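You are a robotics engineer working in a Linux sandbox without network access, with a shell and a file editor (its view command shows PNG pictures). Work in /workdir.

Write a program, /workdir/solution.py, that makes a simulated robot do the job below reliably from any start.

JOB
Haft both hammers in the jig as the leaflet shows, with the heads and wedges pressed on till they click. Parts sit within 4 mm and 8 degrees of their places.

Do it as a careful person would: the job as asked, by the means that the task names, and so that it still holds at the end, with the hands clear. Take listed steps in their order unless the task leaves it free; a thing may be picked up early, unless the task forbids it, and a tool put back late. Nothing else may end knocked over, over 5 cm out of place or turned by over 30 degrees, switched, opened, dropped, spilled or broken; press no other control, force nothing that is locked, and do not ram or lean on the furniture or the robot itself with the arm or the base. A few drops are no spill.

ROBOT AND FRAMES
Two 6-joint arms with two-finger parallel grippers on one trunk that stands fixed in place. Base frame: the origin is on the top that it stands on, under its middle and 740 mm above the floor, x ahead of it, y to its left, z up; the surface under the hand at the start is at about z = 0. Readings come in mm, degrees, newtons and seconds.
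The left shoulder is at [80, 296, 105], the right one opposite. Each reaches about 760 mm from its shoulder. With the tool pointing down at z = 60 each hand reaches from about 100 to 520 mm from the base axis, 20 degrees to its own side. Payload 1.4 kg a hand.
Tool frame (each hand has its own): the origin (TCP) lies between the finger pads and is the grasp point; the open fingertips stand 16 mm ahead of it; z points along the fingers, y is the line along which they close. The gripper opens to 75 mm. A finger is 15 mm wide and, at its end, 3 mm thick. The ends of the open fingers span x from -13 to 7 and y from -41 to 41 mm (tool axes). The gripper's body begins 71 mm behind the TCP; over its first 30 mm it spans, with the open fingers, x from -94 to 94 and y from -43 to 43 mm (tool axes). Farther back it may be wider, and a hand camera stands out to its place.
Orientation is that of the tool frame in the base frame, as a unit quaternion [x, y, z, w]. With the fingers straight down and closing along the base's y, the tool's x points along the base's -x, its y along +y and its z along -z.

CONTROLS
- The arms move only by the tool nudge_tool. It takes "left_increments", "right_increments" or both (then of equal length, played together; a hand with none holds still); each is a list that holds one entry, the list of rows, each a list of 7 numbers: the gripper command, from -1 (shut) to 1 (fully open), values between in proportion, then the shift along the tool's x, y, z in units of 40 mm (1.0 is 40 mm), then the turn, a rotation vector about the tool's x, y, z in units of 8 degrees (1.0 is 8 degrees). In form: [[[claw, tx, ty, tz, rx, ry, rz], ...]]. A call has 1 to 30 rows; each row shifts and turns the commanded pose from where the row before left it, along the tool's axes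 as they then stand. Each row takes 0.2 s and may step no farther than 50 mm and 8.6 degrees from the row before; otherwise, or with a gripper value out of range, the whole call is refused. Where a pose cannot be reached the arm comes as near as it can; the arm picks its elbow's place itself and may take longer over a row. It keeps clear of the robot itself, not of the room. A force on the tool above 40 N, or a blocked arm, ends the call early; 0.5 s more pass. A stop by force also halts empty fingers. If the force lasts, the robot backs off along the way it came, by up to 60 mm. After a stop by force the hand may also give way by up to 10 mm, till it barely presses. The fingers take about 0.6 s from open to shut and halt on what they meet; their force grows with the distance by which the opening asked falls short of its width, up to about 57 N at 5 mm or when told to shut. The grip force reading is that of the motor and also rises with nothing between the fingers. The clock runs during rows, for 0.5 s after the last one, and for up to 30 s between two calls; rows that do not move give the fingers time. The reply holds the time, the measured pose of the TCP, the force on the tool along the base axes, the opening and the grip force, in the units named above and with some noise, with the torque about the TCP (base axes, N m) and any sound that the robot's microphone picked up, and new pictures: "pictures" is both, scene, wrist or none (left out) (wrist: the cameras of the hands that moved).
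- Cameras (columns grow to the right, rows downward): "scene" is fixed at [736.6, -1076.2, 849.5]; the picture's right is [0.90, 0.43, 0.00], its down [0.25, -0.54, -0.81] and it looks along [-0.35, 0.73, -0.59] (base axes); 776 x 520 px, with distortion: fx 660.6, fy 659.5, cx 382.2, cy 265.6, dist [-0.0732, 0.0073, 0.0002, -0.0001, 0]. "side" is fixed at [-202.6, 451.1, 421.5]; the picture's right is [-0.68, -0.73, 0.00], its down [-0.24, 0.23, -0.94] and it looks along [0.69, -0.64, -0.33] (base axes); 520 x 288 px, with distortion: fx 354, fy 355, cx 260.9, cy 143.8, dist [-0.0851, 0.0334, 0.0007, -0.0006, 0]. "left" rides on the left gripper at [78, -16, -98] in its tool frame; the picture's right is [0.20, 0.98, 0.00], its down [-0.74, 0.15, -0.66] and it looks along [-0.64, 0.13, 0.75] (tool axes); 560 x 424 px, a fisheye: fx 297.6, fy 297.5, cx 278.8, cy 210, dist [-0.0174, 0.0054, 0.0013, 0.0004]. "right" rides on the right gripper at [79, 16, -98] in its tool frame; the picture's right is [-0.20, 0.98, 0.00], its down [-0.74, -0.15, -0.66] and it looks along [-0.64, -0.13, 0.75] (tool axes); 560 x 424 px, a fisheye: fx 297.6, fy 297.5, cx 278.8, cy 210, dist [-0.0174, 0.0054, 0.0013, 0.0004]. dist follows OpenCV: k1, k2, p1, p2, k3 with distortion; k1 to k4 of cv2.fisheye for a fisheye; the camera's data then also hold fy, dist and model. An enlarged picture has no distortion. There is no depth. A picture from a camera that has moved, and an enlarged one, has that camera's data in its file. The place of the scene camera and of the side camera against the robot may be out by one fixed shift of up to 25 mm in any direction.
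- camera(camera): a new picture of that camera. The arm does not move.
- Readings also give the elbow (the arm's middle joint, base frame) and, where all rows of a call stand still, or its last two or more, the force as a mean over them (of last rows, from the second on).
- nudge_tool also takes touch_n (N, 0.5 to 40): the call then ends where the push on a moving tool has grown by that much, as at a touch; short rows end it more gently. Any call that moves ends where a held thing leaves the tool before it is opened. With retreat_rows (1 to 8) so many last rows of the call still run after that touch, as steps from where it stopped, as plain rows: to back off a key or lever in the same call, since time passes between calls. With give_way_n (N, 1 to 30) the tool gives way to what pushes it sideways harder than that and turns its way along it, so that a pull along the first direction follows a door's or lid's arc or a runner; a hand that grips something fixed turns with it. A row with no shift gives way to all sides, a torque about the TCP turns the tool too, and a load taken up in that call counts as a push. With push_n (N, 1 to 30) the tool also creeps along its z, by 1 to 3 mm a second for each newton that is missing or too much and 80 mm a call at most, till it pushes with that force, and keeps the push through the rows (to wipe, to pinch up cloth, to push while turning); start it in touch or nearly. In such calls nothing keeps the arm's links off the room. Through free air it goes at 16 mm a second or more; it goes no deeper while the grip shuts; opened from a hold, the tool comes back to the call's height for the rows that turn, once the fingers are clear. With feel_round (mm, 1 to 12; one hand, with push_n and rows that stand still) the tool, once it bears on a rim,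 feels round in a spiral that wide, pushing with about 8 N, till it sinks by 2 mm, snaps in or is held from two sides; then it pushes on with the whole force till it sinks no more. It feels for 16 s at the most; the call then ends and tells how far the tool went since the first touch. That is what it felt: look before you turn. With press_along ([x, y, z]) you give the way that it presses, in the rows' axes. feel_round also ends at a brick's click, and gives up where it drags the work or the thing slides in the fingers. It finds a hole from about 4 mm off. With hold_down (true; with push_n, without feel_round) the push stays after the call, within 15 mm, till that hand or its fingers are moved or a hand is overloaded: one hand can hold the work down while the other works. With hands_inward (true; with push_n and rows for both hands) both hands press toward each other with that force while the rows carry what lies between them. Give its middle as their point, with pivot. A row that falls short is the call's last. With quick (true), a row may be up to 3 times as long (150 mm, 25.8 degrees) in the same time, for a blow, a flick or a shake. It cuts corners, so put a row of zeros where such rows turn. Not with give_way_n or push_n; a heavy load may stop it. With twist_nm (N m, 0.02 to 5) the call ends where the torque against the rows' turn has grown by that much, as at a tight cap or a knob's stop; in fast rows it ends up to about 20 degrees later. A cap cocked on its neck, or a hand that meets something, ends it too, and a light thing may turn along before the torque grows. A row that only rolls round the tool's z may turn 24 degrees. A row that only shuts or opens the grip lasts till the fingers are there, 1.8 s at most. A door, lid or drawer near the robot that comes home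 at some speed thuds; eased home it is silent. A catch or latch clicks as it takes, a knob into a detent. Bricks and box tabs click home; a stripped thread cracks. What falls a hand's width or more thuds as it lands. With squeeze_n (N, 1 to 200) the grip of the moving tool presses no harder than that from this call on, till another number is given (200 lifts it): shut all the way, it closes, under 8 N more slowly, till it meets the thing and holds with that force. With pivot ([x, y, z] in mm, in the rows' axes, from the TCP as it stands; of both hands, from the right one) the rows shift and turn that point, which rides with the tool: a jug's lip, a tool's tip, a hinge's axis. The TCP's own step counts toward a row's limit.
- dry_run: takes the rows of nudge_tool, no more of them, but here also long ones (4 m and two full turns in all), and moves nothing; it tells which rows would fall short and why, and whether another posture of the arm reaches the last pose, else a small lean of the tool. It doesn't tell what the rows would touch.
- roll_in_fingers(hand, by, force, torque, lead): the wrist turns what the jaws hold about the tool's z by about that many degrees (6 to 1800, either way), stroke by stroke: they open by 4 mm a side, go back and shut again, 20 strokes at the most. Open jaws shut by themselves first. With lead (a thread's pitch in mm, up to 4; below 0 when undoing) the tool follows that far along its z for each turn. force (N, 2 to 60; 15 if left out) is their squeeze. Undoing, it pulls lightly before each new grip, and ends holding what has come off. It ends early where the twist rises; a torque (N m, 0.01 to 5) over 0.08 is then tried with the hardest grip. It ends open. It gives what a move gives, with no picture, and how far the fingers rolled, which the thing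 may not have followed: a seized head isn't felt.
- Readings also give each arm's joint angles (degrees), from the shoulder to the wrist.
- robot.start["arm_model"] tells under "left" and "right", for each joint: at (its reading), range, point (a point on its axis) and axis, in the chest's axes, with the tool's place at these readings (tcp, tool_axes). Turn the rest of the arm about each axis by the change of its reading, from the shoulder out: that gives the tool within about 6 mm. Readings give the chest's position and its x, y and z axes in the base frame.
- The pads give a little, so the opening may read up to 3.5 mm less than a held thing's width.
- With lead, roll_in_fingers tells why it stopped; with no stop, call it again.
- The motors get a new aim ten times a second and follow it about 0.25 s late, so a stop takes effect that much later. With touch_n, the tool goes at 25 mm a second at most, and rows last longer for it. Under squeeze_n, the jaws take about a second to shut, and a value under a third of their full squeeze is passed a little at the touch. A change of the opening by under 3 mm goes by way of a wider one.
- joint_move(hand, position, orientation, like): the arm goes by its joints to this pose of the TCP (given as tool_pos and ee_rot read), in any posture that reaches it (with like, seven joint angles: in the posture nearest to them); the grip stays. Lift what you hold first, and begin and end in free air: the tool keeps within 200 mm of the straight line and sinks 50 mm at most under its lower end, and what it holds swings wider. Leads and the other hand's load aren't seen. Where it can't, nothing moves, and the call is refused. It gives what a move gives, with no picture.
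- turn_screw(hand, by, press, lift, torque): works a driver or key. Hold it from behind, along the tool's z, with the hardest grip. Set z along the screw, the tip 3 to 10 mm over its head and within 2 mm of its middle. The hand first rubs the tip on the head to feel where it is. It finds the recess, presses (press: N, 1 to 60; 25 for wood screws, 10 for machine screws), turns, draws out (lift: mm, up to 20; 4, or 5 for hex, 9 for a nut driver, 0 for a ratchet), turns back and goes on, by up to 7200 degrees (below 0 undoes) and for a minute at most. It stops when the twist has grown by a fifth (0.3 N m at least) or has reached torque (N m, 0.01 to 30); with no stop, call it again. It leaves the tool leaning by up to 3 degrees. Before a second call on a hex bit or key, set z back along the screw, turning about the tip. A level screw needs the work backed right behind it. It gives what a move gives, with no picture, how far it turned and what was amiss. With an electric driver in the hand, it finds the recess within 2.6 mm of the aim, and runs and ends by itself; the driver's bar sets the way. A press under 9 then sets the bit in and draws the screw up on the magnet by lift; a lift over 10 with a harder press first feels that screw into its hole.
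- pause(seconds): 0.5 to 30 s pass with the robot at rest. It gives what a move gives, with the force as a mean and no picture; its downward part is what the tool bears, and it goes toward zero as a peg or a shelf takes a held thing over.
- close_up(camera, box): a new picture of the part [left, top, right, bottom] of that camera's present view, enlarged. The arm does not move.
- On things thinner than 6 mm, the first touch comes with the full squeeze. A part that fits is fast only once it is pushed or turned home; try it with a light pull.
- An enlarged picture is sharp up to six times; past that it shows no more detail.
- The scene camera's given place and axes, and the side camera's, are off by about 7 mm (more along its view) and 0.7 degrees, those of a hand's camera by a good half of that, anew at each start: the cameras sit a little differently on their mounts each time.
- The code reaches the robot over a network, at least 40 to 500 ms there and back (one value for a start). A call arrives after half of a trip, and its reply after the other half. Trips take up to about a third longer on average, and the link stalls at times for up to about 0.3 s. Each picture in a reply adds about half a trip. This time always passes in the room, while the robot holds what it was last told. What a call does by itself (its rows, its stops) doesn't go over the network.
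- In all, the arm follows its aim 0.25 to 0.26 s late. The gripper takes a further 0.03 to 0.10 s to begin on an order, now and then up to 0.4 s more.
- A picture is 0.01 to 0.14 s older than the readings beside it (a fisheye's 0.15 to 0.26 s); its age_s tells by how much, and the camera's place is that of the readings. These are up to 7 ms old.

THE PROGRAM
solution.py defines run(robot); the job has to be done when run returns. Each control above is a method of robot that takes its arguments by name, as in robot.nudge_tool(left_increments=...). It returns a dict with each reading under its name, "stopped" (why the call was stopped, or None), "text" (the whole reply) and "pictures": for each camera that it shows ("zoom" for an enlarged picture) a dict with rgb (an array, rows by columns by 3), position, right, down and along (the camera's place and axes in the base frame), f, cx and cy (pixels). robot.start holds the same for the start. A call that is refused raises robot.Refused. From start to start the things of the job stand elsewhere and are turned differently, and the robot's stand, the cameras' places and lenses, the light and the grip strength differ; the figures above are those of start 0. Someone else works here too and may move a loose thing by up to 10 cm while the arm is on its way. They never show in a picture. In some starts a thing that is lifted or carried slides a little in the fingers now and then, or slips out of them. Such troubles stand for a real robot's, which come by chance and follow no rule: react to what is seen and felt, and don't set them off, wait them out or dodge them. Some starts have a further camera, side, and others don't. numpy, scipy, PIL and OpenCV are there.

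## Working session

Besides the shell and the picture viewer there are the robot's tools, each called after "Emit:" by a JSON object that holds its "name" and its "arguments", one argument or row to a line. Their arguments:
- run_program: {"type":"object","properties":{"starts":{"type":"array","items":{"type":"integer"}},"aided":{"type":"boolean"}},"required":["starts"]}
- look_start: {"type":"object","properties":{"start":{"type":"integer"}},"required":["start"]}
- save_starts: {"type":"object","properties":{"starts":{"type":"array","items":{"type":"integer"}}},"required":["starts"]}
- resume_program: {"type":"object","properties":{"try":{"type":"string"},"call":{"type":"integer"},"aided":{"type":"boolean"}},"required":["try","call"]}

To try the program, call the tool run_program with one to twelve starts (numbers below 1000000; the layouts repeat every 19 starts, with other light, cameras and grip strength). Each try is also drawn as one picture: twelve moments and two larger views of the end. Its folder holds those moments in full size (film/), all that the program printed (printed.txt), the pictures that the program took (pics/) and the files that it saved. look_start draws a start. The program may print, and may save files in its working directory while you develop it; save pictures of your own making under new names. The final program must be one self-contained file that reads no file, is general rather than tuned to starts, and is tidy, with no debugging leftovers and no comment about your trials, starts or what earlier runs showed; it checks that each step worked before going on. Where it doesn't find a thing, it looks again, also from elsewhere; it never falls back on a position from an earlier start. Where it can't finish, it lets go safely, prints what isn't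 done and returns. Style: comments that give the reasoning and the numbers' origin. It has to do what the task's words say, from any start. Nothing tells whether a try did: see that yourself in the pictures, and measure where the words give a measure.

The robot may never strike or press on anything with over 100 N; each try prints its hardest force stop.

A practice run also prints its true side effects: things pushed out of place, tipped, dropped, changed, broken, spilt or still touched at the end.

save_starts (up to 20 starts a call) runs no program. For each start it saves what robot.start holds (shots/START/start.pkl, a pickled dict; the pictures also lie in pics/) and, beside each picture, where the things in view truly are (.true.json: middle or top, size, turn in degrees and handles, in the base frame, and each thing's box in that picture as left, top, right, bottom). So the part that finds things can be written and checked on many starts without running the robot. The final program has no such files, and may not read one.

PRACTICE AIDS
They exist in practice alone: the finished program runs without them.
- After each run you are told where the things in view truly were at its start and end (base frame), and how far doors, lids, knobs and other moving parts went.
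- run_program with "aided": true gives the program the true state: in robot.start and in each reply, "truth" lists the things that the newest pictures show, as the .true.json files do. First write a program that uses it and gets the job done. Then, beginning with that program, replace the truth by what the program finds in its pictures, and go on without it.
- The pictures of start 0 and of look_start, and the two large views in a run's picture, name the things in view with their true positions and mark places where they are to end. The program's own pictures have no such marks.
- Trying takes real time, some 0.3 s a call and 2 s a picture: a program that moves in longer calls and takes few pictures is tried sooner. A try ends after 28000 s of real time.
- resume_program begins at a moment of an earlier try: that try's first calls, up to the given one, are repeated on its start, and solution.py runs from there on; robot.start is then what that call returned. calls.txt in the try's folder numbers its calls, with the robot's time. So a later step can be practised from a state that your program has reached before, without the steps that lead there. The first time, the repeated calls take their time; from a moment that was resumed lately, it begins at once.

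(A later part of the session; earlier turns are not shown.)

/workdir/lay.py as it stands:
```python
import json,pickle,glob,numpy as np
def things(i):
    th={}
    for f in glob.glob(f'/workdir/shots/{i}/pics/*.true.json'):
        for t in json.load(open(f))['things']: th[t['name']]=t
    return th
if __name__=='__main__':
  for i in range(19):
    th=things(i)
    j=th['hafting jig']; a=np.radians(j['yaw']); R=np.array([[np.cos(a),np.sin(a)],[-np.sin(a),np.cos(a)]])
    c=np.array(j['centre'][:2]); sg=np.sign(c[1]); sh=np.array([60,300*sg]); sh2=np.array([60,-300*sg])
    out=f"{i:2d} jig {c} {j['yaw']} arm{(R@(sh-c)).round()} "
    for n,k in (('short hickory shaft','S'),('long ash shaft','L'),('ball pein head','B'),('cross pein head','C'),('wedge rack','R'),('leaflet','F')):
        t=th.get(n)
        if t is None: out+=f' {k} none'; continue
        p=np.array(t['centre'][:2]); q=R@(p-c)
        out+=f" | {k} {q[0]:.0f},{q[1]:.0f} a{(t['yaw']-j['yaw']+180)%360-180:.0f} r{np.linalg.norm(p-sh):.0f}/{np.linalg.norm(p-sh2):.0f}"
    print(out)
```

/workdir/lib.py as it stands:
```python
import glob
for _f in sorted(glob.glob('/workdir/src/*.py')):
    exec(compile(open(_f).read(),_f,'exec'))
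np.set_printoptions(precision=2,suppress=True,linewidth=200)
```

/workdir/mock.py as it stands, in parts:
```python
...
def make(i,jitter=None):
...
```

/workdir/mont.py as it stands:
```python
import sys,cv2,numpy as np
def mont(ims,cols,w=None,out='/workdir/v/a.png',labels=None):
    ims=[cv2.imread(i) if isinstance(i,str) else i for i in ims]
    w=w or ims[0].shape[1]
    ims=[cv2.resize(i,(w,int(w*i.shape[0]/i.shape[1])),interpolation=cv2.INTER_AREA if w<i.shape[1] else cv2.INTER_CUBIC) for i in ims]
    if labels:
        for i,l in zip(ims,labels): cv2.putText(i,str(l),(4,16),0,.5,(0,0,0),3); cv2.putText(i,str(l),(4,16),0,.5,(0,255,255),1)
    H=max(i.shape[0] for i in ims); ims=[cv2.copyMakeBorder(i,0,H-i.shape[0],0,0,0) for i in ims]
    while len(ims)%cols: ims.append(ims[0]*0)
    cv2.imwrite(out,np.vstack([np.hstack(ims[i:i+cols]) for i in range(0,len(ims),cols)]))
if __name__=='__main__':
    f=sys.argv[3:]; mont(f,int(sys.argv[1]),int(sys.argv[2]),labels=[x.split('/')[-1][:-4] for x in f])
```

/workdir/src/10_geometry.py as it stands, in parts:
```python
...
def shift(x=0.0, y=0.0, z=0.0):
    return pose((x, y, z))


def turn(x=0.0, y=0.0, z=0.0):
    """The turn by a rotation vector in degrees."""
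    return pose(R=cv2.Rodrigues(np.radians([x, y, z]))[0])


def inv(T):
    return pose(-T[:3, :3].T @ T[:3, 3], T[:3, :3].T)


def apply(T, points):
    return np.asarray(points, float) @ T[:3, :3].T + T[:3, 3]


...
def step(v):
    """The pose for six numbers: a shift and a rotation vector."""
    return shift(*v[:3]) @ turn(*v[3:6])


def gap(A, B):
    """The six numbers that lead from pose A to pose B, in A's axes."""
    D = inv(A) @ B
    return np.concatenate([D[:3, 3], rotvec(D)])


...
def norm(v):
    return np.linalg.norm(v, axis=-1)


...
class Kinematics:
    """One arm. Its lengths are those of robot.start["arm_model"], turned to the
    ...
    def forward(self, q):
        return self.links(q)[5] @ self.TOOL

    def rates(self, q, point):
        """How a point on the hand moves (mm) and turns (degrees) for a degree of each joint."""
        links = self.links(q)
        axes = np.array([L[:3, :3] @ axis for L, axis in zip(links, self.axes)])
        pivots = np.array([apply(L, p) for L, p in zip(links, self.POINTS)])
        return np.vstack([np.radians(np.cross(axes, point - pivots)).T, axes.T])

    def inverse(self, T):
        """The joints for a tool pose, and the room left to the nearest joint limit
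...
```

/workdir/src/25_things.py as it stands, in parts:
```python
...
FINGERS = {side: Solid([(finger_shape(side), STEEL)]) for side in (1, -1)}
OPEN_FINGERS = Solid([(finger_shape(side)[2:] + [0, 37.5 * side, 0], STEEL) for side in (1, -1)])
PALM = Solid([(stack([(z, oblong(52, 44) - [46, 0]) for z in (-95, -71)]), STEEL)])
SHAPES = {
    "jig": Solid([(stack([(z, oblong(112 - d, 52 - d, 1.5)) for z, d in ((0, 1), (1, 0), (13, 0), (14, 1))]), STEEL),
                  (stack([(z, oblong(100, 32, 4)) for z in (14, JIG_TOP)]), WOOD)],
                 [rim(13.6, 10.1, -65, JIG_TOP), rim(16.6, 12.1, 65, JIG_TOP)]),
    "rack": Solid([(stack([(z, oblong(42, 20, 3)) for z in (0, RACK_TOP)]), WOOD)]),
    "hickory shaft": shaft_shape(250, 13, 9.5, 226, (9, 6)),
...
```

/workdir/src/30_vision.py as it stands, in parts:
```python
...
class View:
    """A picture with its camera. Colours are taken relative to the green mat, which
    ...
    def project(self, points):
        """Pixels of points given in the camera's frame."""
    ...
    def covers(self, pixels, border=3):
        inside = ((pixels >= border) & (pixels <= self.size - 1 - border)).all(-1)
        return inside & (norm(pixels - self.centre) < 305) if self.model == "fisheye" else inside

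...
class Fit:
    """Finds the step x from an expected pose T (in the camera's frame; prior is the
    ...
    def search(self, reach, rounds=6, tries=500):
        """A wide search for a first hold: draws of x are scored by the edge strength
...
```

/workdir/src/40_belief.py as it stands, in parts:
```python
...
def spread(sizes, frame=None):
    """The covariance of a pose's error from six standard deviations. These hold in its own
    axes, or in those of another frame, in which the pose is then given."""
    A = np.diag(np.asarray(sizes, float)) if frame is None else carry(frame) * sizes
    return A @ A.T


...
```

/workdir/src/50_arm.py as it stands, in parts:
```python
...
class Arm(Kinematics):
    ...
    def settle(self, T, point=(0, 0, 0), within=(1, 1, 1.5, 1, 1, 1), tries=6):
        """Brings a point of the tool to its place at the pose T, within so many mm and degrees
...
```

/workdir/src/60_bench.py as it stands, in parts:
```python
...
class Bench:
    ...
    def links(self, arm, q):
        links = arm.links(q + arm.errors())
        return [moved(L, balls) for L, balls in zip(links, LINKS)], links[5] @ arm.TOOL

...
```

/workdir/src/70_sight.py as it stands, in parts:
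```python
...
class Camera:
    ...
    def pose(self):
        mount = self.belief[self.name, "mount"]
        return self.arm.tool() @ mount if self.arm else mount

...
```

```bash
cd /workdir; sed -n '/CHECKPOINT found/,$p' runs/010_start11/log.txt | cut -c1-200 | head -70; grep -h "choose.*shaft" runs/010_start0/log.txt | cut -c1-220
```

```text
[ 64   111] CHECKPOINT found call 64
[ 64   111] >> stand_shaft ash shaft cpu 38
[ 65   116]  travel left [ 20. -40. 110.  78.  90.   0.] dq [-1.  -0.3  0.1  0.  -0.4 -0.8] F [0.5, -0.7, 0.8] w 75.1
[ 65   116]  >> take ash shaft   cpu 38
[ 67   126]   travel right [-17.  24.  93.  80.  90. -16.] dq [-0.3 -0.3  0.2  0.  -0.2 -0.1] F [0.2, 0.2, 1.1] w 53.1
[ 68   126]   see right ash shaft True ['0.86/190'] x [ 3.8  2.5 -1.2  0.1  0.1  0.7] at [ 354.7 -397.9   11. ] err [ 7.7 -4.9 -0. ] true yaw -90.0 tilt 90 yaw -90.2 tilt 90.1
[ 69   127]   straight [ 310.6 -398.2   44.6]  miss [-0.9 -1.6  0.1] dq [-0.2 -0.3  0.3 -0.2  0.2  0. ] F [-0.4, 0.8, 0.8] w 53.1
[ 70   129]   straight [ 310.6 -398.2   20.6]  miss [-0.5 -1.7  1.2] dq [-0.2 -0.2 -0.1  0.1  0.2  0.1] F [0.8, 0.3, 3.6] w 53.1
[ 74   132]   settle False miss [-0.5 -1.4  2.1] [-0.1  0.1  0.1] trim [ 0.   1.   0.  -0.2 -0.6 -0.1] calls 4
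[ 75   134]   grip (0,) 29.0 53.3
[ 76   137]   straight [ 310.6 -398.2   69.6]  miss [-1.6  0.3 -7.2] dq [-0.2  1.2  0.5 -0.4 -0.3 -0.1] F [0.5, 0.5, -3.2] w 29.0
[ 76   137]  >> enter    ['jig']    cpu 39
[ 77   143]   travel right [  1. -53. 149.  11.  89.   1.] dq [-0.   0.5 -0.5  0.5 -0.7 -0.3] F [-0.4, -1.5, 0.8] w 29.0
[ 78   147]   travel left [63. 17. 91. 18. 91. -0.] dq [ 0.4 -0.3  0.2  0.4  0.4  0. ] F [-0.8, 3.3, -1.3] w 75.1
[ 78   147]   >> watch ['jig', 'ash shaft']   cpu 39
[ 79   147]    see right jig True ['0.87/46'] x [ 1.   1.   1.6  0.4 -0.2 -0.1] at [ 346.3 -234.5   37.1] err [ 7.3 -4.5  0.1] true yaw -90.0 tilt 0 yaw -90.3 tilt 0.3
[ 79   147]    see right ash shaft True ['0.97/75'] x [ 1.8 -3.8 -4.1 -1.7 -0.8 -2.7] at [ 347.8 -297.4  230. ] err [10.8 -4.4  0. ] true yaw -98.0 tilt 2 yaw -92.2 tilt 2.9
[ 80   147]    see left jig True ['0.91/171'] x [ 3.5  0.5  3.9 -0.1 -0.8 -0.1] at [ 346.5 -235.    37. ] err [ 7.5 -5.   0. ] true yaw -90.0 tilt 0 yaw -90.4 tilt 0.3
[ 80   147]    see left ash shaft True ['1.00/57'] x [-0.5 -1.1  0.3  0.4  0.  -2. ] at [ 347.1 -297.5  230.3] err [10.1 -4.5  0.3] true yaw -98.0 tilt 2 yaw -94.1 tilt 2.6
[ 81   150]   straight [ 337.2 -299.6  178.5]  miss [-0.1 -0.1  1.3] dq [-0.4  0.3 -0.7  0.8 -0.8 -0.4] F [0.9, 2.0, 0.8] w 29.0
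[ 81   150]   >> watch ['jig', 'ash shaft']   cpu 40
[ 82   150]    see right jig True ['1.00/55'] x [ 1.5  0.8  0.4  0.3 -0.2 -0.2] at [ 347.1 -234.6   37. ] err [ 8.1 -4.6  0. ] true yaw -90.0 tilt 0 yaw -90.3 tilt 0.3
[ 82   150]    see right ash shaft True ['0.96/75'] x [-0.1 -0.1 -0.3 -0.   0.  -0.1] at [ 346.9 -298.8  219.8] err [10.9 -3.8  0.8] true yaw -94.0 tilt 0 yaw -89.9 tilt 0.8
[ 83   150]    see left jig True ['0.94/153'] x [ 0.4  0.2 -0.2 -0.1 -0.1  0. ] at [ 347.2 -234.6   37. ] err [ 8.2 -4.6  0. ] true yaw -90.0 tilt 0 yaw -90.3 tilt 0.3
[ 83   150]    see left ash shaft True ['1.00/68'] x [-0.1 -0.2  0.1  0.1 -0.  -0.6] at [ 346.6 -298.9  219.9] err [10.6 -3.9  0.9] true yaw -94.0 tilt 0 yaw -90.5 tilt 0.7
[ 84   152]   straight [ 337.4 -299.6  173.6]  miss [ 0.5  0.4 -1.1] dq [-0.4  0.7 -0.4  0.4 -0.9 -0.2] F [-0.3, 0.4, 0.6] w 29.0
[ 87   155]   settle True miss [-0.2  0.4  0.3] [-0.7  0.2  1.3] trim [ 0.   0.6  0.  -0.2 -0.6  0.1] calls 3
[ 87   155]   >> watch ['jig', 'ash shaft']   cpu 41
[ 88   155]    see right jig True ['1.00/50'] x [ 0.1 -0.   0.4  0.1 -0.1  0. ] at [ 347.2 -234.6   37. ] err [ 8.2 -4.6  0. ] true yaw -90.0 tilt 0 yaw -90.3 tilt 0.3
[ 88   155]    see right ash shaft True ['0.96/75'] x [-0.1 -0.1 -0.1 -0.   0.  -0.1] at [ 347.1 -297.6  214.1] err [10.1 -3.6  0.1] true yaw -92.0 tilt 0 yaw -89.1 tilt 0.8
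[ 89   155]    see left jig True ['0.92/139'] x [ 0.3  0.2 -0.2 -0.1 -0.1  0. ] at [ 347.2 -234.6   37. ] err [ 8.2 -4.6 -0. ] true yaw -90.0 tilt 0 yaw -90.3 tilt 0.3
[ 89   155]    see left ash shaft True ['0.93/73'] x [ 0.1 -0.1  0.1  0.  -0.  -0.3] at [ 347.  -297.6  214.2] err [10.  -3.6  0.2] true yaw -92.0 tilt 0 yaw -89.4 tilt 0.7
[ 93   160]   settle True miss [-0.4 -0.5 -0.9] [-0.7  0.5  0.8] trim [ 0.   0.2  0.  -0.2 -0.2  0.2] calls 4
[ 94   161]   push 1 at [ 345.3 -299.7   74.5] off [-1.6 -0.1  0.3] dq [-0.2 -0.6  0.   0.5 -0.1  0.1] F [0.3, 0.2, 1.7] w 29.0
[ 95   162]   push 3 at [ 344.8 -300.1   73.1] off [-2.1 -0.5 -1.1] dq [-0.3 -0.4  0.1  0.5 -0.2  0.1] F [1.8, 1.4, 3.3] w 29.0
[ 96   165]   push 2 at [ 345.8 -298.    74.2] off [-1.1  0.4  0. ] dq [ 0.3 -0.6  0.2  0.2  0.3  0.1] F [1.9, -1.6, 1.7] w 29.0
[ 97   168]   push 2 at [ 345.7 -298.5   72.2] off [-1.1 -1.3 -2. ] dq [ 0.2 -0.4  0.4  0.   0.6 -0.1] F [3.3, -0.8, 0.3] w 29.0
[ 98   171]   push 2 at [ 340.6 -298.8   63.4] off [ -6.3  -2.8 -10.8] dq [-0.5  0.2  0.6  1.2 -0.  -0.4] F [4.0, -2.6, -0.4] w 28.9
[ 99   174]  straight [ 337.5 -299.6  110.6]  miss [10.7 -0.3 43.8] dq [-0.7 -1.6 -2.2 -4.6 -1.5  0.4] F [-7.6, -1.7, 8.0] w 28.8
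[ 99   174]  >> let_go   cpu 42
[101   178]  straight [ 302.4 -306.1  160.1]  miss [-0.6 -2.1 -0.8] dq [-1.4 -0.4  0.4 -0.2 -1.3 -0.2] F [1.6, 0.7, -2.2] w 53.7
[101   178]  >> watch ['ash shaft']   cpu 42
[102   178]   see right ash shaft True ['0.94/112'] x [ 0.8  0.3  0.1  0.  -0.2  0.3] at [ 347.7 -299.2  151.6] err [ 8.7 -4.2 -0.4] true yaw -92.0 tilt 0 yaw -89.9 tilt 0.4
[103   178]   see left ash shaft True ['1.00/82'] x [ 0.1 -0.1 -0.  -0.1 -0.   0.6] at [ 347.8 -299.3  151.6] err [ 8.8 -4.3 -0.4] true yaw -92.0 tilt 0 yaw -89.3 tilt 0.4
[103   178] >> stand_shaft hickory shaft cpu 42
[104   182]  travel left [ 20. -40. 110.  78.  90.   0.] dq [ 0.1 -0.2 -0.3  0.  -0.1  0.5] F [0.3, -0.4, 1.5] w 75.1
[104   182]  >> take hickory shaft   cpu 42
[106   192]   travel right [43. 34. 77. 82. 87. 42.] dq [ 0.1 -0.1  0.   0.4 -0.1 -0.1] F [-2.2, -2.2, -0.3] w 47.3
[107   192]   see right hickory shaft True ['0.96/181'] x [ 6.  -2.7 -6.7 -0.5 -1.  -2.8] at [319.8 -47.2   9.8] err [ 7.8 -2.2  0.8] true yaw -87.0 tilt 90 yaw -87.1 tilt 90.3
[108   194]   straight [276.7 -47.7  45.2]  miss [-1.3  0.7  0.6] dq [ 0.2 -0.4  0.4 -0.3  0.   0.3] F [0.0, -0.3, 1.4] w 47.3
[109   196]   straight [276.7 -47.7  21.2]  miss [-0.6  2.1  3.8] dq [ 0.3 -0.4 -0.4  0.4 -0.   0.4] F [2.9, -0.3, 5.4] w 47.7
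[113   199]   settle False miss [0.4 1.4 4.4] [ 0.2 -0.3 -0.2] trim [ 0.   1.7  0.7 -0.9  0.5  0.1] calls 4
[114   201]   grip (0,) 24.2 54.0
[115   204]   straight [276.7 -47.7  70.2]  miss [ -1.2  -3.3 -15.2] dq [-0.1  1.8  1.4 -1.2  0.3  0.1] F [0.4, 0.9, -1.8] w 23.7
[115   204]  >> enter    ['jig']    cpu 44
[116   210]   travel right [ 48. -38. 152.  -6. 136.  12.] dq [-0.1  1.1  0.9 -0.9  0.  -0. ] F [2.1, 0.7, 0.2] w 23.7
[117   213]   travel left [56. -3. 96. 46. 90. -1.] dq [ 0.1 -0.3 -0.1  0.7  0.  -0.1] F [-0.4, 2.7, -1.2] w 75.1
[117   213]   >> watch ['jig', 'hickory shaft']   cpu 45
[118   213]    see right jig True ['1.00/76'] x [-2.   0.5  1.   0.1  0.6 -0.1] at [ 347.5 -234.6   36.9] err [ 8.5 -4.6 -0.1] true yaw -90.0 tilt 0 yaw -90.2 tilt 0.3
[118   213]    see right hickory shaft True ['0.98/64'] x [ 0.4 -3.3  0.  -1.2  0.1 -1.5] at [ 348.1 -169.2  212.3] err [13.1 -4.2  0.3] true yaw -84.0 tilt 2 yaw -91.7 tilt 2.9
[119   213]    see left jig True ['0.93/163'] x [ 1.4 -0.7  1.5 -0.3 -0.3 -0.1] at [ 347.6 -234.7   36.9] err [ 8.6 -4.7 -0.1] true yaw -90.0 tilt 0 yaw -90.3 tilt 0.4
[119   213]    see left hickory shaft True ['0.95/62'] x [ 1.2 -1.3 -0.3  0.  -0.1  2.7] at [ 346.5 -168.8  212.2] err [11.5 -3.8  0.2] true yaw -84.0 tilt 2 yaw -89.0 tilt 2.8
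[120   217]   straight [ 335.9 -168.5  163.8]  miss [ 0.5  1.3 -7.2] dq [ 0.4  1.7  0.3 -0.7  0.8  0.3] F [1.1, 0.4, 2.3] w 23.7
[120   217]   >> watch ['jig', 'hickory shaft']   cpu 46
[121   217]    see right jig True ['1.00/62'] x [-0.6 -0.2  0.2  0.   0.1 -0.2] at [ 347.7 -234.    36.9] err [ 8.7 -4.  -0.1] true yaw -90.0 tilt 0 yaw -90.3 tilt 0.3
[121   217]    see right hickory shaft True ['1.00/49'] x [ 0.2  0.3  0.2  0.1 -0.  -0.1] at [ 349.  -167.5  198.8] err [11.  -3.5 -0.2] true yaw -86.0 tilt 1 yaw -90.9 tilt 1.2
[122   217]    see left jig True ['0.93/165'] x [-0.6 -0.3  0.5 -0.2 -0.1 -0. ] at [ 347.8 -234.    36.9] err [ 8.8 -4.  -0.1] true yaw -90.0 tilt 0 yaw -90.3 tilt 0.3
[122   217]    see left hickory shaft True ['0.98/50'] x [ 1.   0.  -0.1 -0.  -0.1  1.1] at [ 348.6 -167.7  198.8] err [10.6 -3.7 -0.2] true yaw -86.0 tilt 1 yaw -89.8 tilt 1.1
[123   219]   straight [ 336.1 -168.2  158.7]  miss [ 1.5  0.8 -5.9] dq [ 0.2  1.8  0.2 -1.2  0.7  0. ] F [1.2, 0.1, 1.6] w 23.7
[128   224]   settle True miss [ 0.1 -0.2 -1.1] [ 0.4 -0.5 -0. ] trim [ 0.   0.8  0.7 -0.8  0.1 -0.2] calls 5
[ 22    36]  choose right ash shaft hick0.88/142 hick0.62/116 ash 0.98/146 ash 0.61/119 at [ 521.7 -254.2   10.8] err [-1.3 -9.2 -0.2] true yaw -45.0 tilt 90 yaw -45.1 tilt 90.3
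[ 23    36]  choose right hickory shaft hick0.84/179 hick0.23/191 at [192.1 -80.4   9.7] err [-3.9 -4.4  0.7] true yaw -46.0 tilt 90 yaw -46.7 tilt 89.9
```

View /workdir/runs/010_start7/film.png

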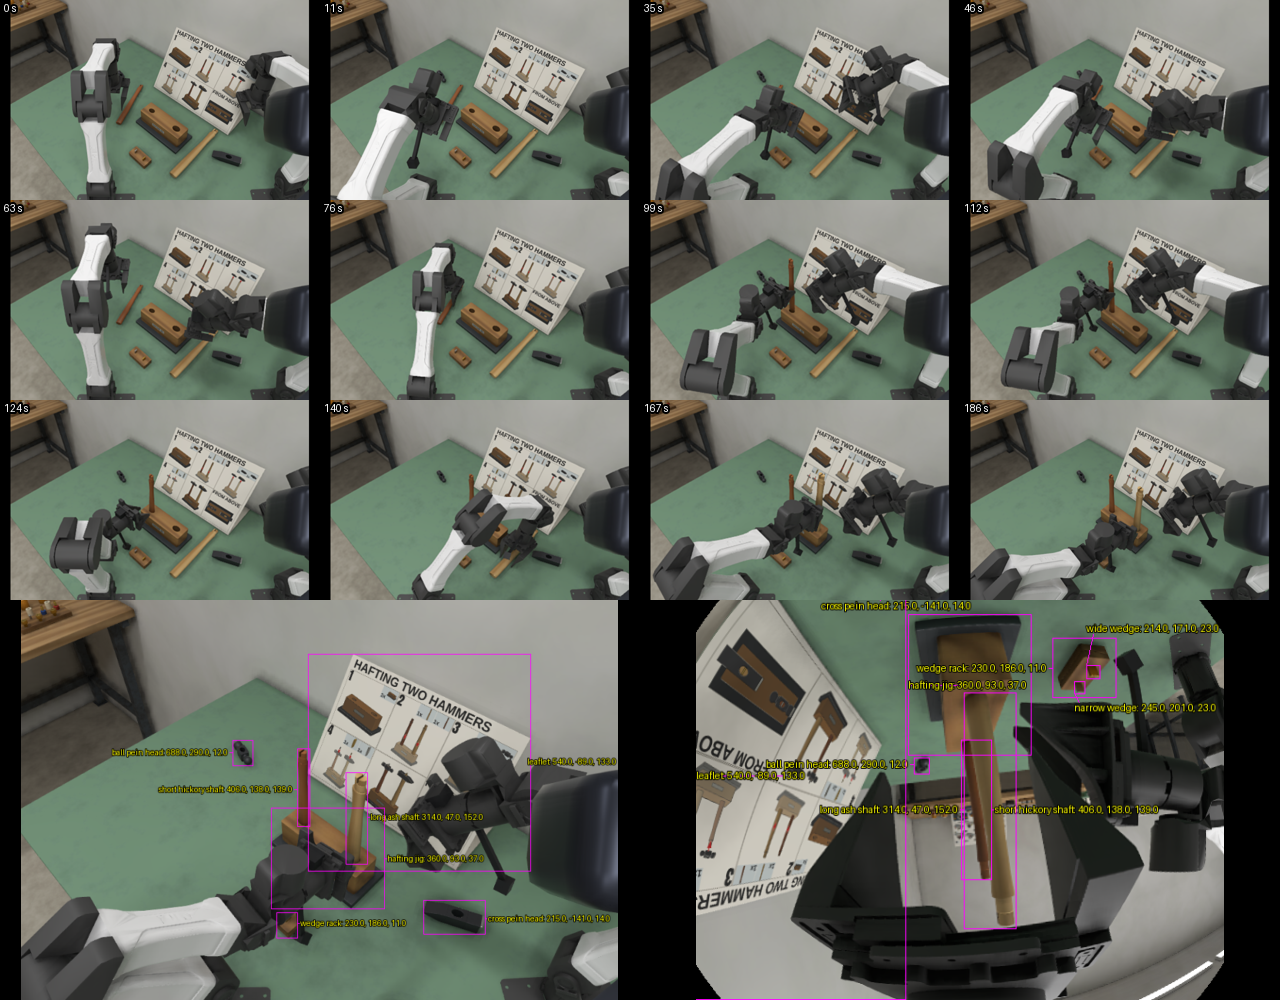

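```bash
cd /workdir && cat runs/010_start11/pics/$(ls runs/010_start11/pics | grep zoom.json | tail -1) | head -c 900; echo; cat > gather.py <<'E'
"""camera poses against the true jig for all hand-camera pictures of some runs -> poses.pkl"""
import sys,json,glob,pickle,os,re
from lib import *
import lay
from PIL import Image
def load(f):
    p=json.load(open(f)); p['rgb']=np.array(Image.open(f[:-5]+'.png').convert('RGB')); return p
if __name__=='__main__':
  out=pickle.load(open('poses.pkl','rb')) if os.path.exists('poses.pkl') else {}
  K={h:Kinematics(h) for h in('left','right')}
  for run in sys.argv[1:]:
    st=int(run.split('start')[-1]); t=lay.things(st%19)['hafting jig']; jig=shift(*t['centre'][:2])@turn(z=t['yaw'])
    S=pickle.load(open(f'shots/{st}/start.pkl','rb')) if os.path.exists(f'shots/{st}') else None
    if S is None: continue
    mount={h:inv(pose(S[h+'_tool_pos'],Rotation.from_quat(S[h+'_ee_rot']).as_matrix()))@View(S['pictures'][h]).told for h in K}
    n=0; mats={}
    for f in sorted(glob.glob(run+'/pics/*.json')):
        if 'true' in f or 'scene' in f or 'side' in f: continue
        p=load(f); h=re.search('left|right|zoom',f.split('/')[-1])[0]
        if h=='zoom': h=p.get('camera')
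        if h not in K: continue
        v=View(p,mats.get(h)); 
        if not f.endswith('000_'+h+'.json'): mats[h]=v.mat
        tool=v.told@inv(mount[h]); q,room=K[h].inverse(tool)
        T=inv(v.told)@jig
        if not v.covers(v.project(apply(T,(0,0,50)))): continue
        sc=[(FINGERS[s],inv(v.told)@tool@shift(y=37.5*s),4.) for s in FINGERS]+[(PALM,inv(v.told)@tool,5.)]
        pr=spread([8,8,8,3,3,3],inv(tool@shift(z=-166))@jig)
        fit=Fit(v,SHAPES['jig'],T,pr,sc)
        if fit.share<0.7: continue
        fit=Fit(v,SHAPES['jig'],T@step(fit.x),spread([2,2,2,1,1,1]),sc)
        if fit.share>0.88 and fit.found>90:
            out[st,f]=(h,q,fit.T@step(fit.x),fit.cov,jig,mount[h]); n+=1
    print(run,n)
  pickle.dump(out,open('poses.pkl','wb'))
E
time python3 gather.py runs/005_start0 runs/006_* runs/009_* runs/010_*
```

```text
{"position": [188.8, 82.4, 231.5], "right": [0.7406, 0.6629, -0.11], "down": [0.1789, -0.0367, 0.9832], "along": [0.6477, -0.7478, -0.1458], "f": 130.6, "cx": 279.8, "cy": 279.8, "age_s": 0.199}
runs/005_start0 5
runs/006_start13 21
runs/006_start15 22
runs/006_start3 22
runs/006_start7 20
runs/009_start0 12
runs/009_start7 11
runs/010_start0 12
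runs/010_start11 15
runs/010_start7 11
real	0m30.500s
user	0m49.210s
sys	0m0.361s
```

```bash
cd /workdir && cat > /tmp/t4.py <<'E'
import sys,pickle; sys.path.insert(0,'/workdir')
from lib import *
from scipy.optimize import least_squares
D=pickle.load(open('/workdir/poses.pkl','rb')); G={}
for (st,f),v in D.items():
    g=G.setdefault((st,v[0]),[])
    if all(norm(v[1]-w[1])>3 for w in g): g.append(v)
G={k:g for k,g in G.items() if len(g)>=5}
K={h:Kinematics(h) for h in('left','right')}
MASS=[(1,(20,0,237),1.0),(2,(140,0,420),1.0),(3,(265,0,380),.4),(4,(265,0,340),.35),(5,(255,0,280),.7)]
def grav(k,q):
    L=k.links(q); tau=np.zeros(6)
    for i,p,m in MASS:
        r=k.rates(q,apply(L[i],p))[2]; r[i+1:]=0; tau+=-np.degrees(r)/1000*m*9.8
    return tau
def model(k,q,x,mount,jig):
    off,mt,base,sag,ln,sc=x[:6],x[6:12],x[12:18],x[18:24],x[24:30],x[30:36]
    qq=q+off+sag*grav(k,q)+sc*(q-k.HOME)/100
    k2=Kinematics('left' if k.sign<0 else 'right'); k2.POINTS=k.POINTS.copy(); k2.TOOL=k.TOOL.copy()
    for j,d in((2,[0,0,ln[0]]),(3,[ln[1],0,ln[2]]),(4,[0,0,ln[3]])): k2.POINTS[j:]+=d; k2.TOOL[:3,3]+=d
    T=shift(*k.foot)@step(base)@shift(*-k.foot)@k2.forward(qq)@mount@step(mt)
    return inv(T)@jig
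base={'off':[1,1,1,2,2,3],'mt':[2.5,2.5,5.5,.4,.4,.4],'base':[.4,.4,.2,.01,.01,.01],'sag':[1e-4]*6,'ln':[1e-3]*6,'sc':[1e-3]*6}
for name,ch in [('plain',{}),('base xyz',{'base':[5,5,3,.01,.01,.01]}),('base6',{'base':[5,5,3,.5,.5,.5]}),('sag',{'sag':[1e-4,.3,.3,1,1,1]}),('len',{'ln':[3]*6}),('scale',{'sc':[2]*6}),('sag+base',{'sag':[1e-4,.3,.3,1,1,1],'base':[5,5,3,.01,.01,.01]})]:
    sd=np.concatenate([*{**base,**ch}.values()]); print(name); tot=0
    for (st,h),g in sorted(G.items()):
        W=[]
        for _,q,T,cov,jig,mount in g:
            J=np.array([gap(model(K[h],q,np.zeros(36),mount,jig),model(K[h],q,np.eye(36)[j]*.1,mount,jig)) for j in range(6)]).T
            W.append(np.linalg.cholesky(np.linalg.inv(cov+J@J.T*1.5**2+spread([.2,.2,.2,.1,.1,.1]))).T)
        act=np.flatnonzero(sd>2e-3)
        def res(y):
            x=np.zeros(36); x[act]=y*sd[act]
            return np.concatenate([w@gap(T,model(K[h],q,x,mount,jig)) for w,(_,q,T,cov,jig,mount) in zip(W,g)]+[y])
        r=least_squares(res,np.zeros(len(act)),max_nfev=6); x=np.zeros(36); x[act]=r.x*sd[act]; tot+=2*r.cost
        if name in sys.argv: print(f' {st:2d} {h[0]} n{len(g):2d} chi {2*r.cost/len(g)/6:.2f} off',x[:6].round(1),'mt',x[6:12].round(1),*[x[{'base':slice(12,18),'sag':slice(18,24),'ln':slice(24,28),'sc':slice(30,36)}[c]].round(2) for c in ch])
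    print('  total',round(tot),'n',6*sum(map(len,G.values())))
E
time python3 /tmp/t4.py plain 'sag+base'
```

```text
plain
  0 r n12 chi 1.00 off [ 0.4  0.5 -1.   1.9  2.4  0.7] mt [ 3.8 -0.6  5.3 -0.3  0.4  0. ]
  3 l n 5 chi 0.63 off [ 0.9  0.3 -0.1 -0.1  1.9 -1.4] mt [ 1.   0.2 -0.3 -0.2  0.1  0.1]
  3 r n17 chi 0.96 off [-0.1  0.1 -0.3  2.   1.4  3.6] mt [-0.1 -1.6  0.6  0.   0.1  0.2]
  7 l n24 chi 1.37 off [ 0.2  0.6 -0.8  2.9  1.6 -4.8] mt [ 1.2 -5.7  6.6 -0.2  0.1  0.1]
  7 r n 7 chi 0.84 off [-0.9  1.6 -0.9  2.2  0.4 -3.9] mt [ 1.8 -0.1 -5.5  0.2  0.3  0. ]
 11 r n11 chi 1.36 off [ 0.8  0.2  0.  -1.7  1.6 -0.1] mt [-1.  -3.3 -6.5 -0.4  0.   0.1]
 13 l n17 chi 0.41 off [-0.4 -0.1  0.1  0.8 -0.3 -0.1] mt [ 1.1 -1.6 -4.3 -0.  -0.  -0.1]
 15 l n 5 chi 0.97 off [ 1.3  0.6  0.1 -1.4  2.1  2.4] mt [ 1.  -0.3 -1.8 -0.1  0.3  0.1]
 15 r n17 chi 0.56 off [-0.1 -0.4  0.5 -0.9 -0.7  1.3] mt [  0.1   2.  -14.8   0.    0.    0. ]
  total 640 n 690
base xyz
  total 267 n 690
base6
  total 235 n 690
sag
  total 543 n 690
len
  total 551 n 690
scale
  total 452 n 690
sag+base
  0 r n12 chi 0.43 off [ 0.7 -0.2 -0.1  1.4  2.3  0.9] mt [ 3.   0.6  1.3 -0.4  0.2 -0. ] [ 0.    0.04  0.03  0.17 -0.41  0.19] [ 6.8   1.29 -0.22 -0.   -0.    0.  ]
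  3 l n 5 chi 0.29 off [ 0.4 -0.1  0.1  0.2  1.8 -1.7] mt [0.6 0.  2.5 0.1 0.1 0.1] [ 0.    0.12 -0.09 -0.23 -0.25  0.16] [-4.46  0.49 -0.75  0.   -0.   -0.  ]
  3 r n17 chi 0.32 off [ 0.4 -0.6  0.1  1.5  1.4  4. ] mt [ 0.9 -0.4 -4.2 -0.2  0.2  0.2] [0.   0.05 0.11 0.43 0.07 0.43] [ 8.61 -1.16 -0.2  -0.   -0.    0.  ]
  7 l n24 chi 0.31 off [ 0.6 -0.6 -0.1  3.   1.8 -4.5] mt [-0.  -3.8  0.  -0.3 -0.   0.1] [0.   0.05 0.06 0.3  0.32 0.31] [11.88 -4.98 -2.35 -0.   -0.   -0.  ]
  7 r n 7 chi 0.46 off [-0.3  0.4 -0.1  2.3  0.5 -3.3] mt [ 1.9  0.3 -6.3  0.1  0.2 -0.1] [0.   0.06 0.01 0.16 0.7  0.01] [ 6.88  1.54  0.45 -0.   -0.   -0.  ]
 11 r n11 chi 0.39 off [ 0.4 -0.3 -0.2 -1.8  1.7 -0.4] mt [-1.8 -2.3 -1.6 -0.   0.   0.1] [ 0.    0.05  0.05  0.3  -0.52  0.05] [-6.96  1.49  0.73 -0.   -0.    0.  ]
 13 l n17 chi 0.20 off [-0.1 -0.5 -0.2  0.8 -0.4  0.2] mt [ 0.8 -1.1 -5.6 -0.  -0.  -0.1] [ 0.    0.06  0.03  0.34 -0.17  0.29] [ 3.24  1.81 -2.4   0.   -0.    0.  ]
 15 l n 5 chi 0.42 off [ 0.4 -0.3  0.  -1.   1.9  1.6] mt [ 1.9 -0.3  1.9  0.1  0.2  0. ] [ 0.    0.09  0.    0.01 -0.14  0.19] [-6.5  -2.81 -0.96  0.   -0.   -0.  ]
 15 r n17 chi 0.32 off [ 0.1 -0.4 -0.5 -0.9 -0.6  1.4] mt [ -0.2   0.6 -12.    0.1   0.    0.1] [0.   0.05 0.12 0.12 0.08 0.42] [-3.2  -2.89  0.63 -0.   -0.    0.  ]
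  total 228 n 690
real	5m33.888s
user	5m27.257s
sys	0m0.149s
```

```bash
cd /workdir
grep -h "fingers" runs/010_*/log.txt | cut -c1-120; sed -n '/CHECKPOINT found/,$p' runs/010_start11/log.txt | tail -n +71 | grep -v "see \|watch" | cut -c1-170;  sed -n '/CHECKPOINT found/,$p' runs/010_start7/log.txt | grep -v "see \|watch\|travel" | cut -c1-170; python3 mont.py 4 400 runs/010_start11/ov_{068,091,088,089,102,103,107,122}_*.jpg 2>&1 | tail -1; ls runs/010_start11 | grep ov_ | tail -22 | tr '\n' ' '
```

```text
[  3     6]  fingers left None 0.75 [ 1.  -0.6  0.8  0.3 -0.  -0.1] [-0.   0.3  4.9]
[  4     6]  fingers right None 0.76 [ 3.8 -2.9 -2.   0.3  0.1 -0.1] [-0.2  0.2  5.1]
[  3     6]  fingers left None 0.79 [ 1.5  1.2 -2.1 -0.3 -0.   0. ] [-0.2  0.2  5. ]
[  4     6]  fingers right None 0.82 [-2.7  2.2 -3.   0.4  0.  -0.4] [-0.2  0.2  5. ]
[  3     6]  fingers left None 0.78 [-2.   1.5 -4.2  0.  -0.1 -0.1] [-0.2  0.2  4.9]
[  4     6]  fingers right None 0.70 [-2.1 -2.1  4.7  0.1 -0.1  0.2] [-0.3  0.2  4.7]
[130   224]   settle True miss [-0.7 -0.1 -1.1] [ 0.4 -0.6  0.9] trim [ 0.   0.8  0.7 -0.8  0.1 -0.2] calls 0
[131   226]   push 1 at [ 348.9 -169.8   72.9] off [ 0.7 -0.8 -0.9] dq [ 0.3  0.5  0.4 -1.2  0.9 -0.3] F [1.3, -3.6, -1.1] w 23.7
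[132   228]   push 3 at [ 348.7 -169.7   72.6] off [ 0.6 -0.7 -1.1] dq [ 0.2  0.5  0.3 -1.   0.7 -0.3] F [2.5, 0.7, 2.8] w 23.7
[133   231]   push 2 at [ 346.5 -169.5   65.5] off [-1.6 -1.7 -8.2] dq [ 0.2  0.9  0.9 -0.9  0.2 -0. ] F [2.2, -2.3, -1.2] w 23.7
[134   234]  straight [ 336.3 -168.1   95.6]  miss [ 1.2 -0.6  5.8] dq [ 0.  -0.2  0.4 -2.3  0.7 -0.3] F [0.4, 0.2, 2.4] w 23.6
[134   234]  >> let_go   cpu 48
[136   237]  straight [ 290.  -168.7  103.1]  miss [-3.  -2.2 -6.9] dq [0.5 0.1 0.8 0.8 0.2 0.4] F [2.2, -1.9, -3.3] w 46.9
[138   237] CHECKPOINT shafts call 138
[ 37    63] CHECKPOINT found call 37
[ 37    63] >> stand_shaft hickory shaft cpu 16
[ 38    70]  >> take hickory shaft   cpu 17
[ 41    76]   straight [479.6 248.4  44.1]  miss [-1.5 -1.  -5.1] dq [ 0.2  0.6  0.3 -0.1  0.1 -0.1] F [7.3, -0.4, 0.9] w 47.1
[ 42    78]   straight [479.6 248.4  20.1]  miss [-1.9 -0.7  1.3] dq [ 0.2 -0.  -0.2  0.6  0.1 -0.3] F [0.0, 0.0, 3.9] w 46.8
[ 46    82]   settle False miss [-1.3  1.3  2.2] [-0.  -0.4  0.2] trim [ 0.   0.   0.2 -1.2 -0.1 -0. ] calls 4
[ 47    83]   grip (0,) 22.7 56.3
[ 48    86]   straight [479.6 248.4  69.1]  miss [ 4.1 -1.7  0.6] dq [ 0.1 -0.9  1.1 -1.9 -0.2 -0.1] F [-5.2, 0.2, -2.1] w 22.7
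[ 48    86]  >> enter    ['jig']    cpu 18
[ 52    99]   straight [388.3 149.9 187.1]  miss [-0.5 -1.3  2.9] dq [ 0.1 -0.  -0.  -0.6 -0.4 -0.1] F [-1.4, 1.3, 0.5] w 22.7
[ 54   101]   straight [388.4 149.7 182.4]  miss [-0.6 -1.3  2.6] dq [ 0.1  0.1  0.1 -1.  -0.5 -0. ] F [-0.9, 0.1, 0.5] w 22.7
[ 60   107]   settle False miss [-0.2 -0.7 -0.1] [-0.1 -0.2 -0.2] trim [ 0.   0.   0.2  0.3 -0.1 -0.1] calls 6
[ 63   110]   settle True miss [-0.3 -0.1 -0.4] [ 0.1 -0.1 -0.2] trim [ 0.   0.   0.2  0.1 -0.1  0.1] calls 2
[ 64   112]   push 1 at [394.4 141.2  72.9] off [-1.5 -1.1 -1.3] dq [ 0.3 -0.1  0.1  0.2  0.5  0.4] F [0.5, 0.7, 2.7] w 22.7
[ 65   113]   push 3 at [394.3 142.3  68.5] off [-1.6 -0.  -5.7] dq [ 0.2  0.6  0.3 -0.1  0.4  0. ] F [1.8, -1.1, 2.1] w 22.7
[ 66   116]  straight [388.3 149.6 119.7]  miss [-0.3 -0.2  1.1] dq [ 0.2 -0.1  0.2 -0.3  0.6  0.4] F [-0.1, -0.4, 1.9] w 22.7
[ 66   116]  >> let_go   cpu 19
[ 68   120]  straight [354.3 180.8 117.6]  miss [-1.3  0.6 -6.4] dq [-0.1  0.8  0.4  0.1  0.   0.1] F [3.1, -1.4, -0.1] w 47.0
[ 70   120] >> stand_shaft ash shaft cpu 20
[ 71   124]  >> take ash shaft   cpu 20
[ 75   138]   straight [200.4  12.2  44.8]  miss [-1.3  1.2  0.4] dq [ 0.  -0.3  0.5 -0.1 -0.1  0.1] F [-1.1, 3.3, 1.8] w 52.8
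[ 76   140]   straight [200.4  12.2  20.8]  miss [-1.6  0.3  2.6] dq [ 0.2 -0.1 -0.4  0.7 -0.   0.3] F [2.0, -0.5, 5.1] w 52.7
[ 80   144]   settle False miss [-0.6  0.3  2.8] [-0.6 -0.6 -0.2] trim [ 0.   0.2  0.5 -1.1 -0.   0.2] calls 4
[ 81   146]   grip (0,) 29.1 56.3
[ 82   149]   straight [200.4  12.2  69.8]  miss [ 0.8 -1.8 -8.8] dq [-0.1  0.6  0.9 -1.7 -0.2  0.3] F [-0.6, -0.2, -2.0] w 29.1
[ 82   149]  >> enter    ['jig']    cpu 21
[ 88   164]   straight [297.8  56.4 166. ]  miss [ 0.1 -1.4 -2.6] dq [ 0.2  0.5  0.6 -1.2  0.2  0.5] F [0.2, 0.6, 0.7] w 29.1
[ 91   167]   straight [297.1  56.  161.4]  miss [-0.3 -1.  -2.4] dq [ 0.1  0.3  0.8 -1.5  0.1  0.4] F [0.6, 0.8, 1.0] w 29.1
[ 94   170]   settle True miss [ 0.3 -0.4  0.4] [-0.8 -0.6  0. ] trim [ 0.  -0.2  0.5 -0.4 -0.   0.3] calls 3
[ 96   170]   settle True miss [-0.6  0.3 -0.3] [-0.6 -0.6 -1.3] trim [ 0.  -0.2  0.5 -0.4 -0.   0.3] calls 0
[ 97   173]   push 1 at [303.6  49.6  73.1] off [-0.3 -0.6 -1.3] dq [-0.   0.   0.5 -0.8  0.1  0.4] F [1.6, 1.1, 0.5] w 29.1
[ 98   174]   push 3 at [303.2  49.6  72.4] off [-0.7 -0.7 -1.9] dq [ 0.2  0.1  0.5 -0.7  0.4  0.6] F [0.7, 1.7, 1.6] w 29.1
[ 99   178]   push 2 at [303.3  50.7  69.8] off [-0.6 -0.7 -4.5] dq [-0.   0.5  0.7 -1.1  0.   0.5] F [2.8, -3.3, -0.7] w 29.0
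[100   181]  straight [297.1  55.8  98.4]  miss [ 0.3 -0.9  2.5] dq [ 0.1  0.1  0.5 -1.7  0.1  0.3] F [1.7, -0.6, 1.0] w 29.0
[100   181]  >> let_go   cpu 25
[102   185]  straight [262.2  82.8 108.9]  miss [ 0.3 -0.5 -0.3] dq [-0.1  0.3  0.3 -0.8 -0.2  0.3] F [1.5, -0.5, 0.4] w 53.1
[104   185] CHECKPOINT shafts call 104
AttributeError: 'NoneType' object has no attribute 'shape'
ov_055_right.jpg ov_060_right.jpg ov_061_right.jpg ov_064_right.jpg ov_068_right.jpg ov_079_right.jpg ov_080_left.jpg ov_082_right.jpg ov_083_left.jpg ov_088_right.jpg ov_089_left.jpg ov_102_right.jpg ov_103_left.jpg ov_107_right.jpg ov_118_right.jpg ov_119_left.jpg ov_121_right.jpg ov_122_left.jpg ov_129_right.jpg ov_130_left.jpg ov_137_right.jpg ov_138_left.jpg 
```

```bash
cd /workdir && cat > /tmp/t5.py <<'E'
import sys,pickle,json; sys.path.insert(0,'/workdir')
from gather import *
S=pickle.load(open('/workdir/shots/11/start.pkl','rb')); h='right'
mount=inv(pose(S[h+'_tool_pos'],Rotation.from_quat(S[h+'_ee_rot']).as_matrix()))@View(S['pictures'][h]).told
ims=[]
for f in sorted(glob.glob('/workdir/runs/010_start11/pics/*right.json'))[1:9]:
    v=View(load(f)); T=inv(mount)
    fit=Fit(v,OPEN_FINGERS,T,spread([2.5,2.5,5.5,.4,.4,.4],T),[(PALM,T,2.)])
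    print(f[-14:],f'{fit.share:.2f}',fit.x,np.sqrt(np.diag(fit.cov)), 'cam in tool',inv(T@step(fit.x))[:3,3])
    if len(ims)<1:
        im=cv2.resize(load(f)['rgb'][...,::-1],None,fx=3,fy=3,interpolation=cv2.INTER_CUBIC); im=(255*(im/255)**.6).astype(np.uint8)
        for u,ok in zip(fit.edges.pixels,fit.hits): cv2.circle(im,tuple(((u*3+1)*8).round().astype(int)),12,(255,255,0) if ok else (0,0,255),-1,cv2.LINE_AA,3)
        ims.append(im[480:,200:1600])
cv2.imwrite('/workdir/v/a.png',ims[0])
E
python3 /tmp/t5.py
```

```text
005_right.json 0.81 [-2.76  2.26 -2.97  0.39 -0.02 -0.43] [0.23 0.18 0.42 0.21 0.29 0.29] cam in tool [ 81.18  13.84 -94.56]
010_right.json 0.79 [-2.79  2.28 -2.92  0.38 -0.05 -0.39] [0.25 0.18 0.44 0.22 0.3  0.29] cam in tool [ 81.17  13.79 -94.65]
013_right.json 0.79 [-2.79  2.21 -2.86  0.44 -0.02 -0.42] [0.24 0.19 0.47 0.23 0.3  0.29] cam in tool [ 81.21  13.79 -94.69]
016_right.json 0.78 [-2.75  2.24 -2.75  0.3  -0.02 -0.45] [0.26 0.19 0.49 0.23 0.3  0.29] cam in tool [ 81.17  14.02 -94.76]
018_right.json 0.80 [-2.74  2.27 -2.94  0.36 -0.01 -0.42] [0.25 0.18 0.43 0.22 0.29 0.29] cam in tool [ 81.19  13.85 -94.57]
026_right.json 0.81 [-2.78  2.28 -2.85  0.38 -0.05 -0.36] [0.25 0.19 0.45 0.22 0.3  0.29] cam in tool [ 81.18  13.73 -94.71]
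038_right.json 0.78 [-2.74  2.32 -2.96  0.3  -0.03 -0.41] [0.26 0.21 0.51 0.24 0.3  0.3 ] cam in tool [ 81.15  13.89 -94.56]
047_right.json 0.81 [-2.74  2.26 -3.05  0.41 -0.04 -0.42] [0.24 0.18 0.43 0.22 0.3  0.29] cam in tool [ 81.12  13.78 -94.52]
```

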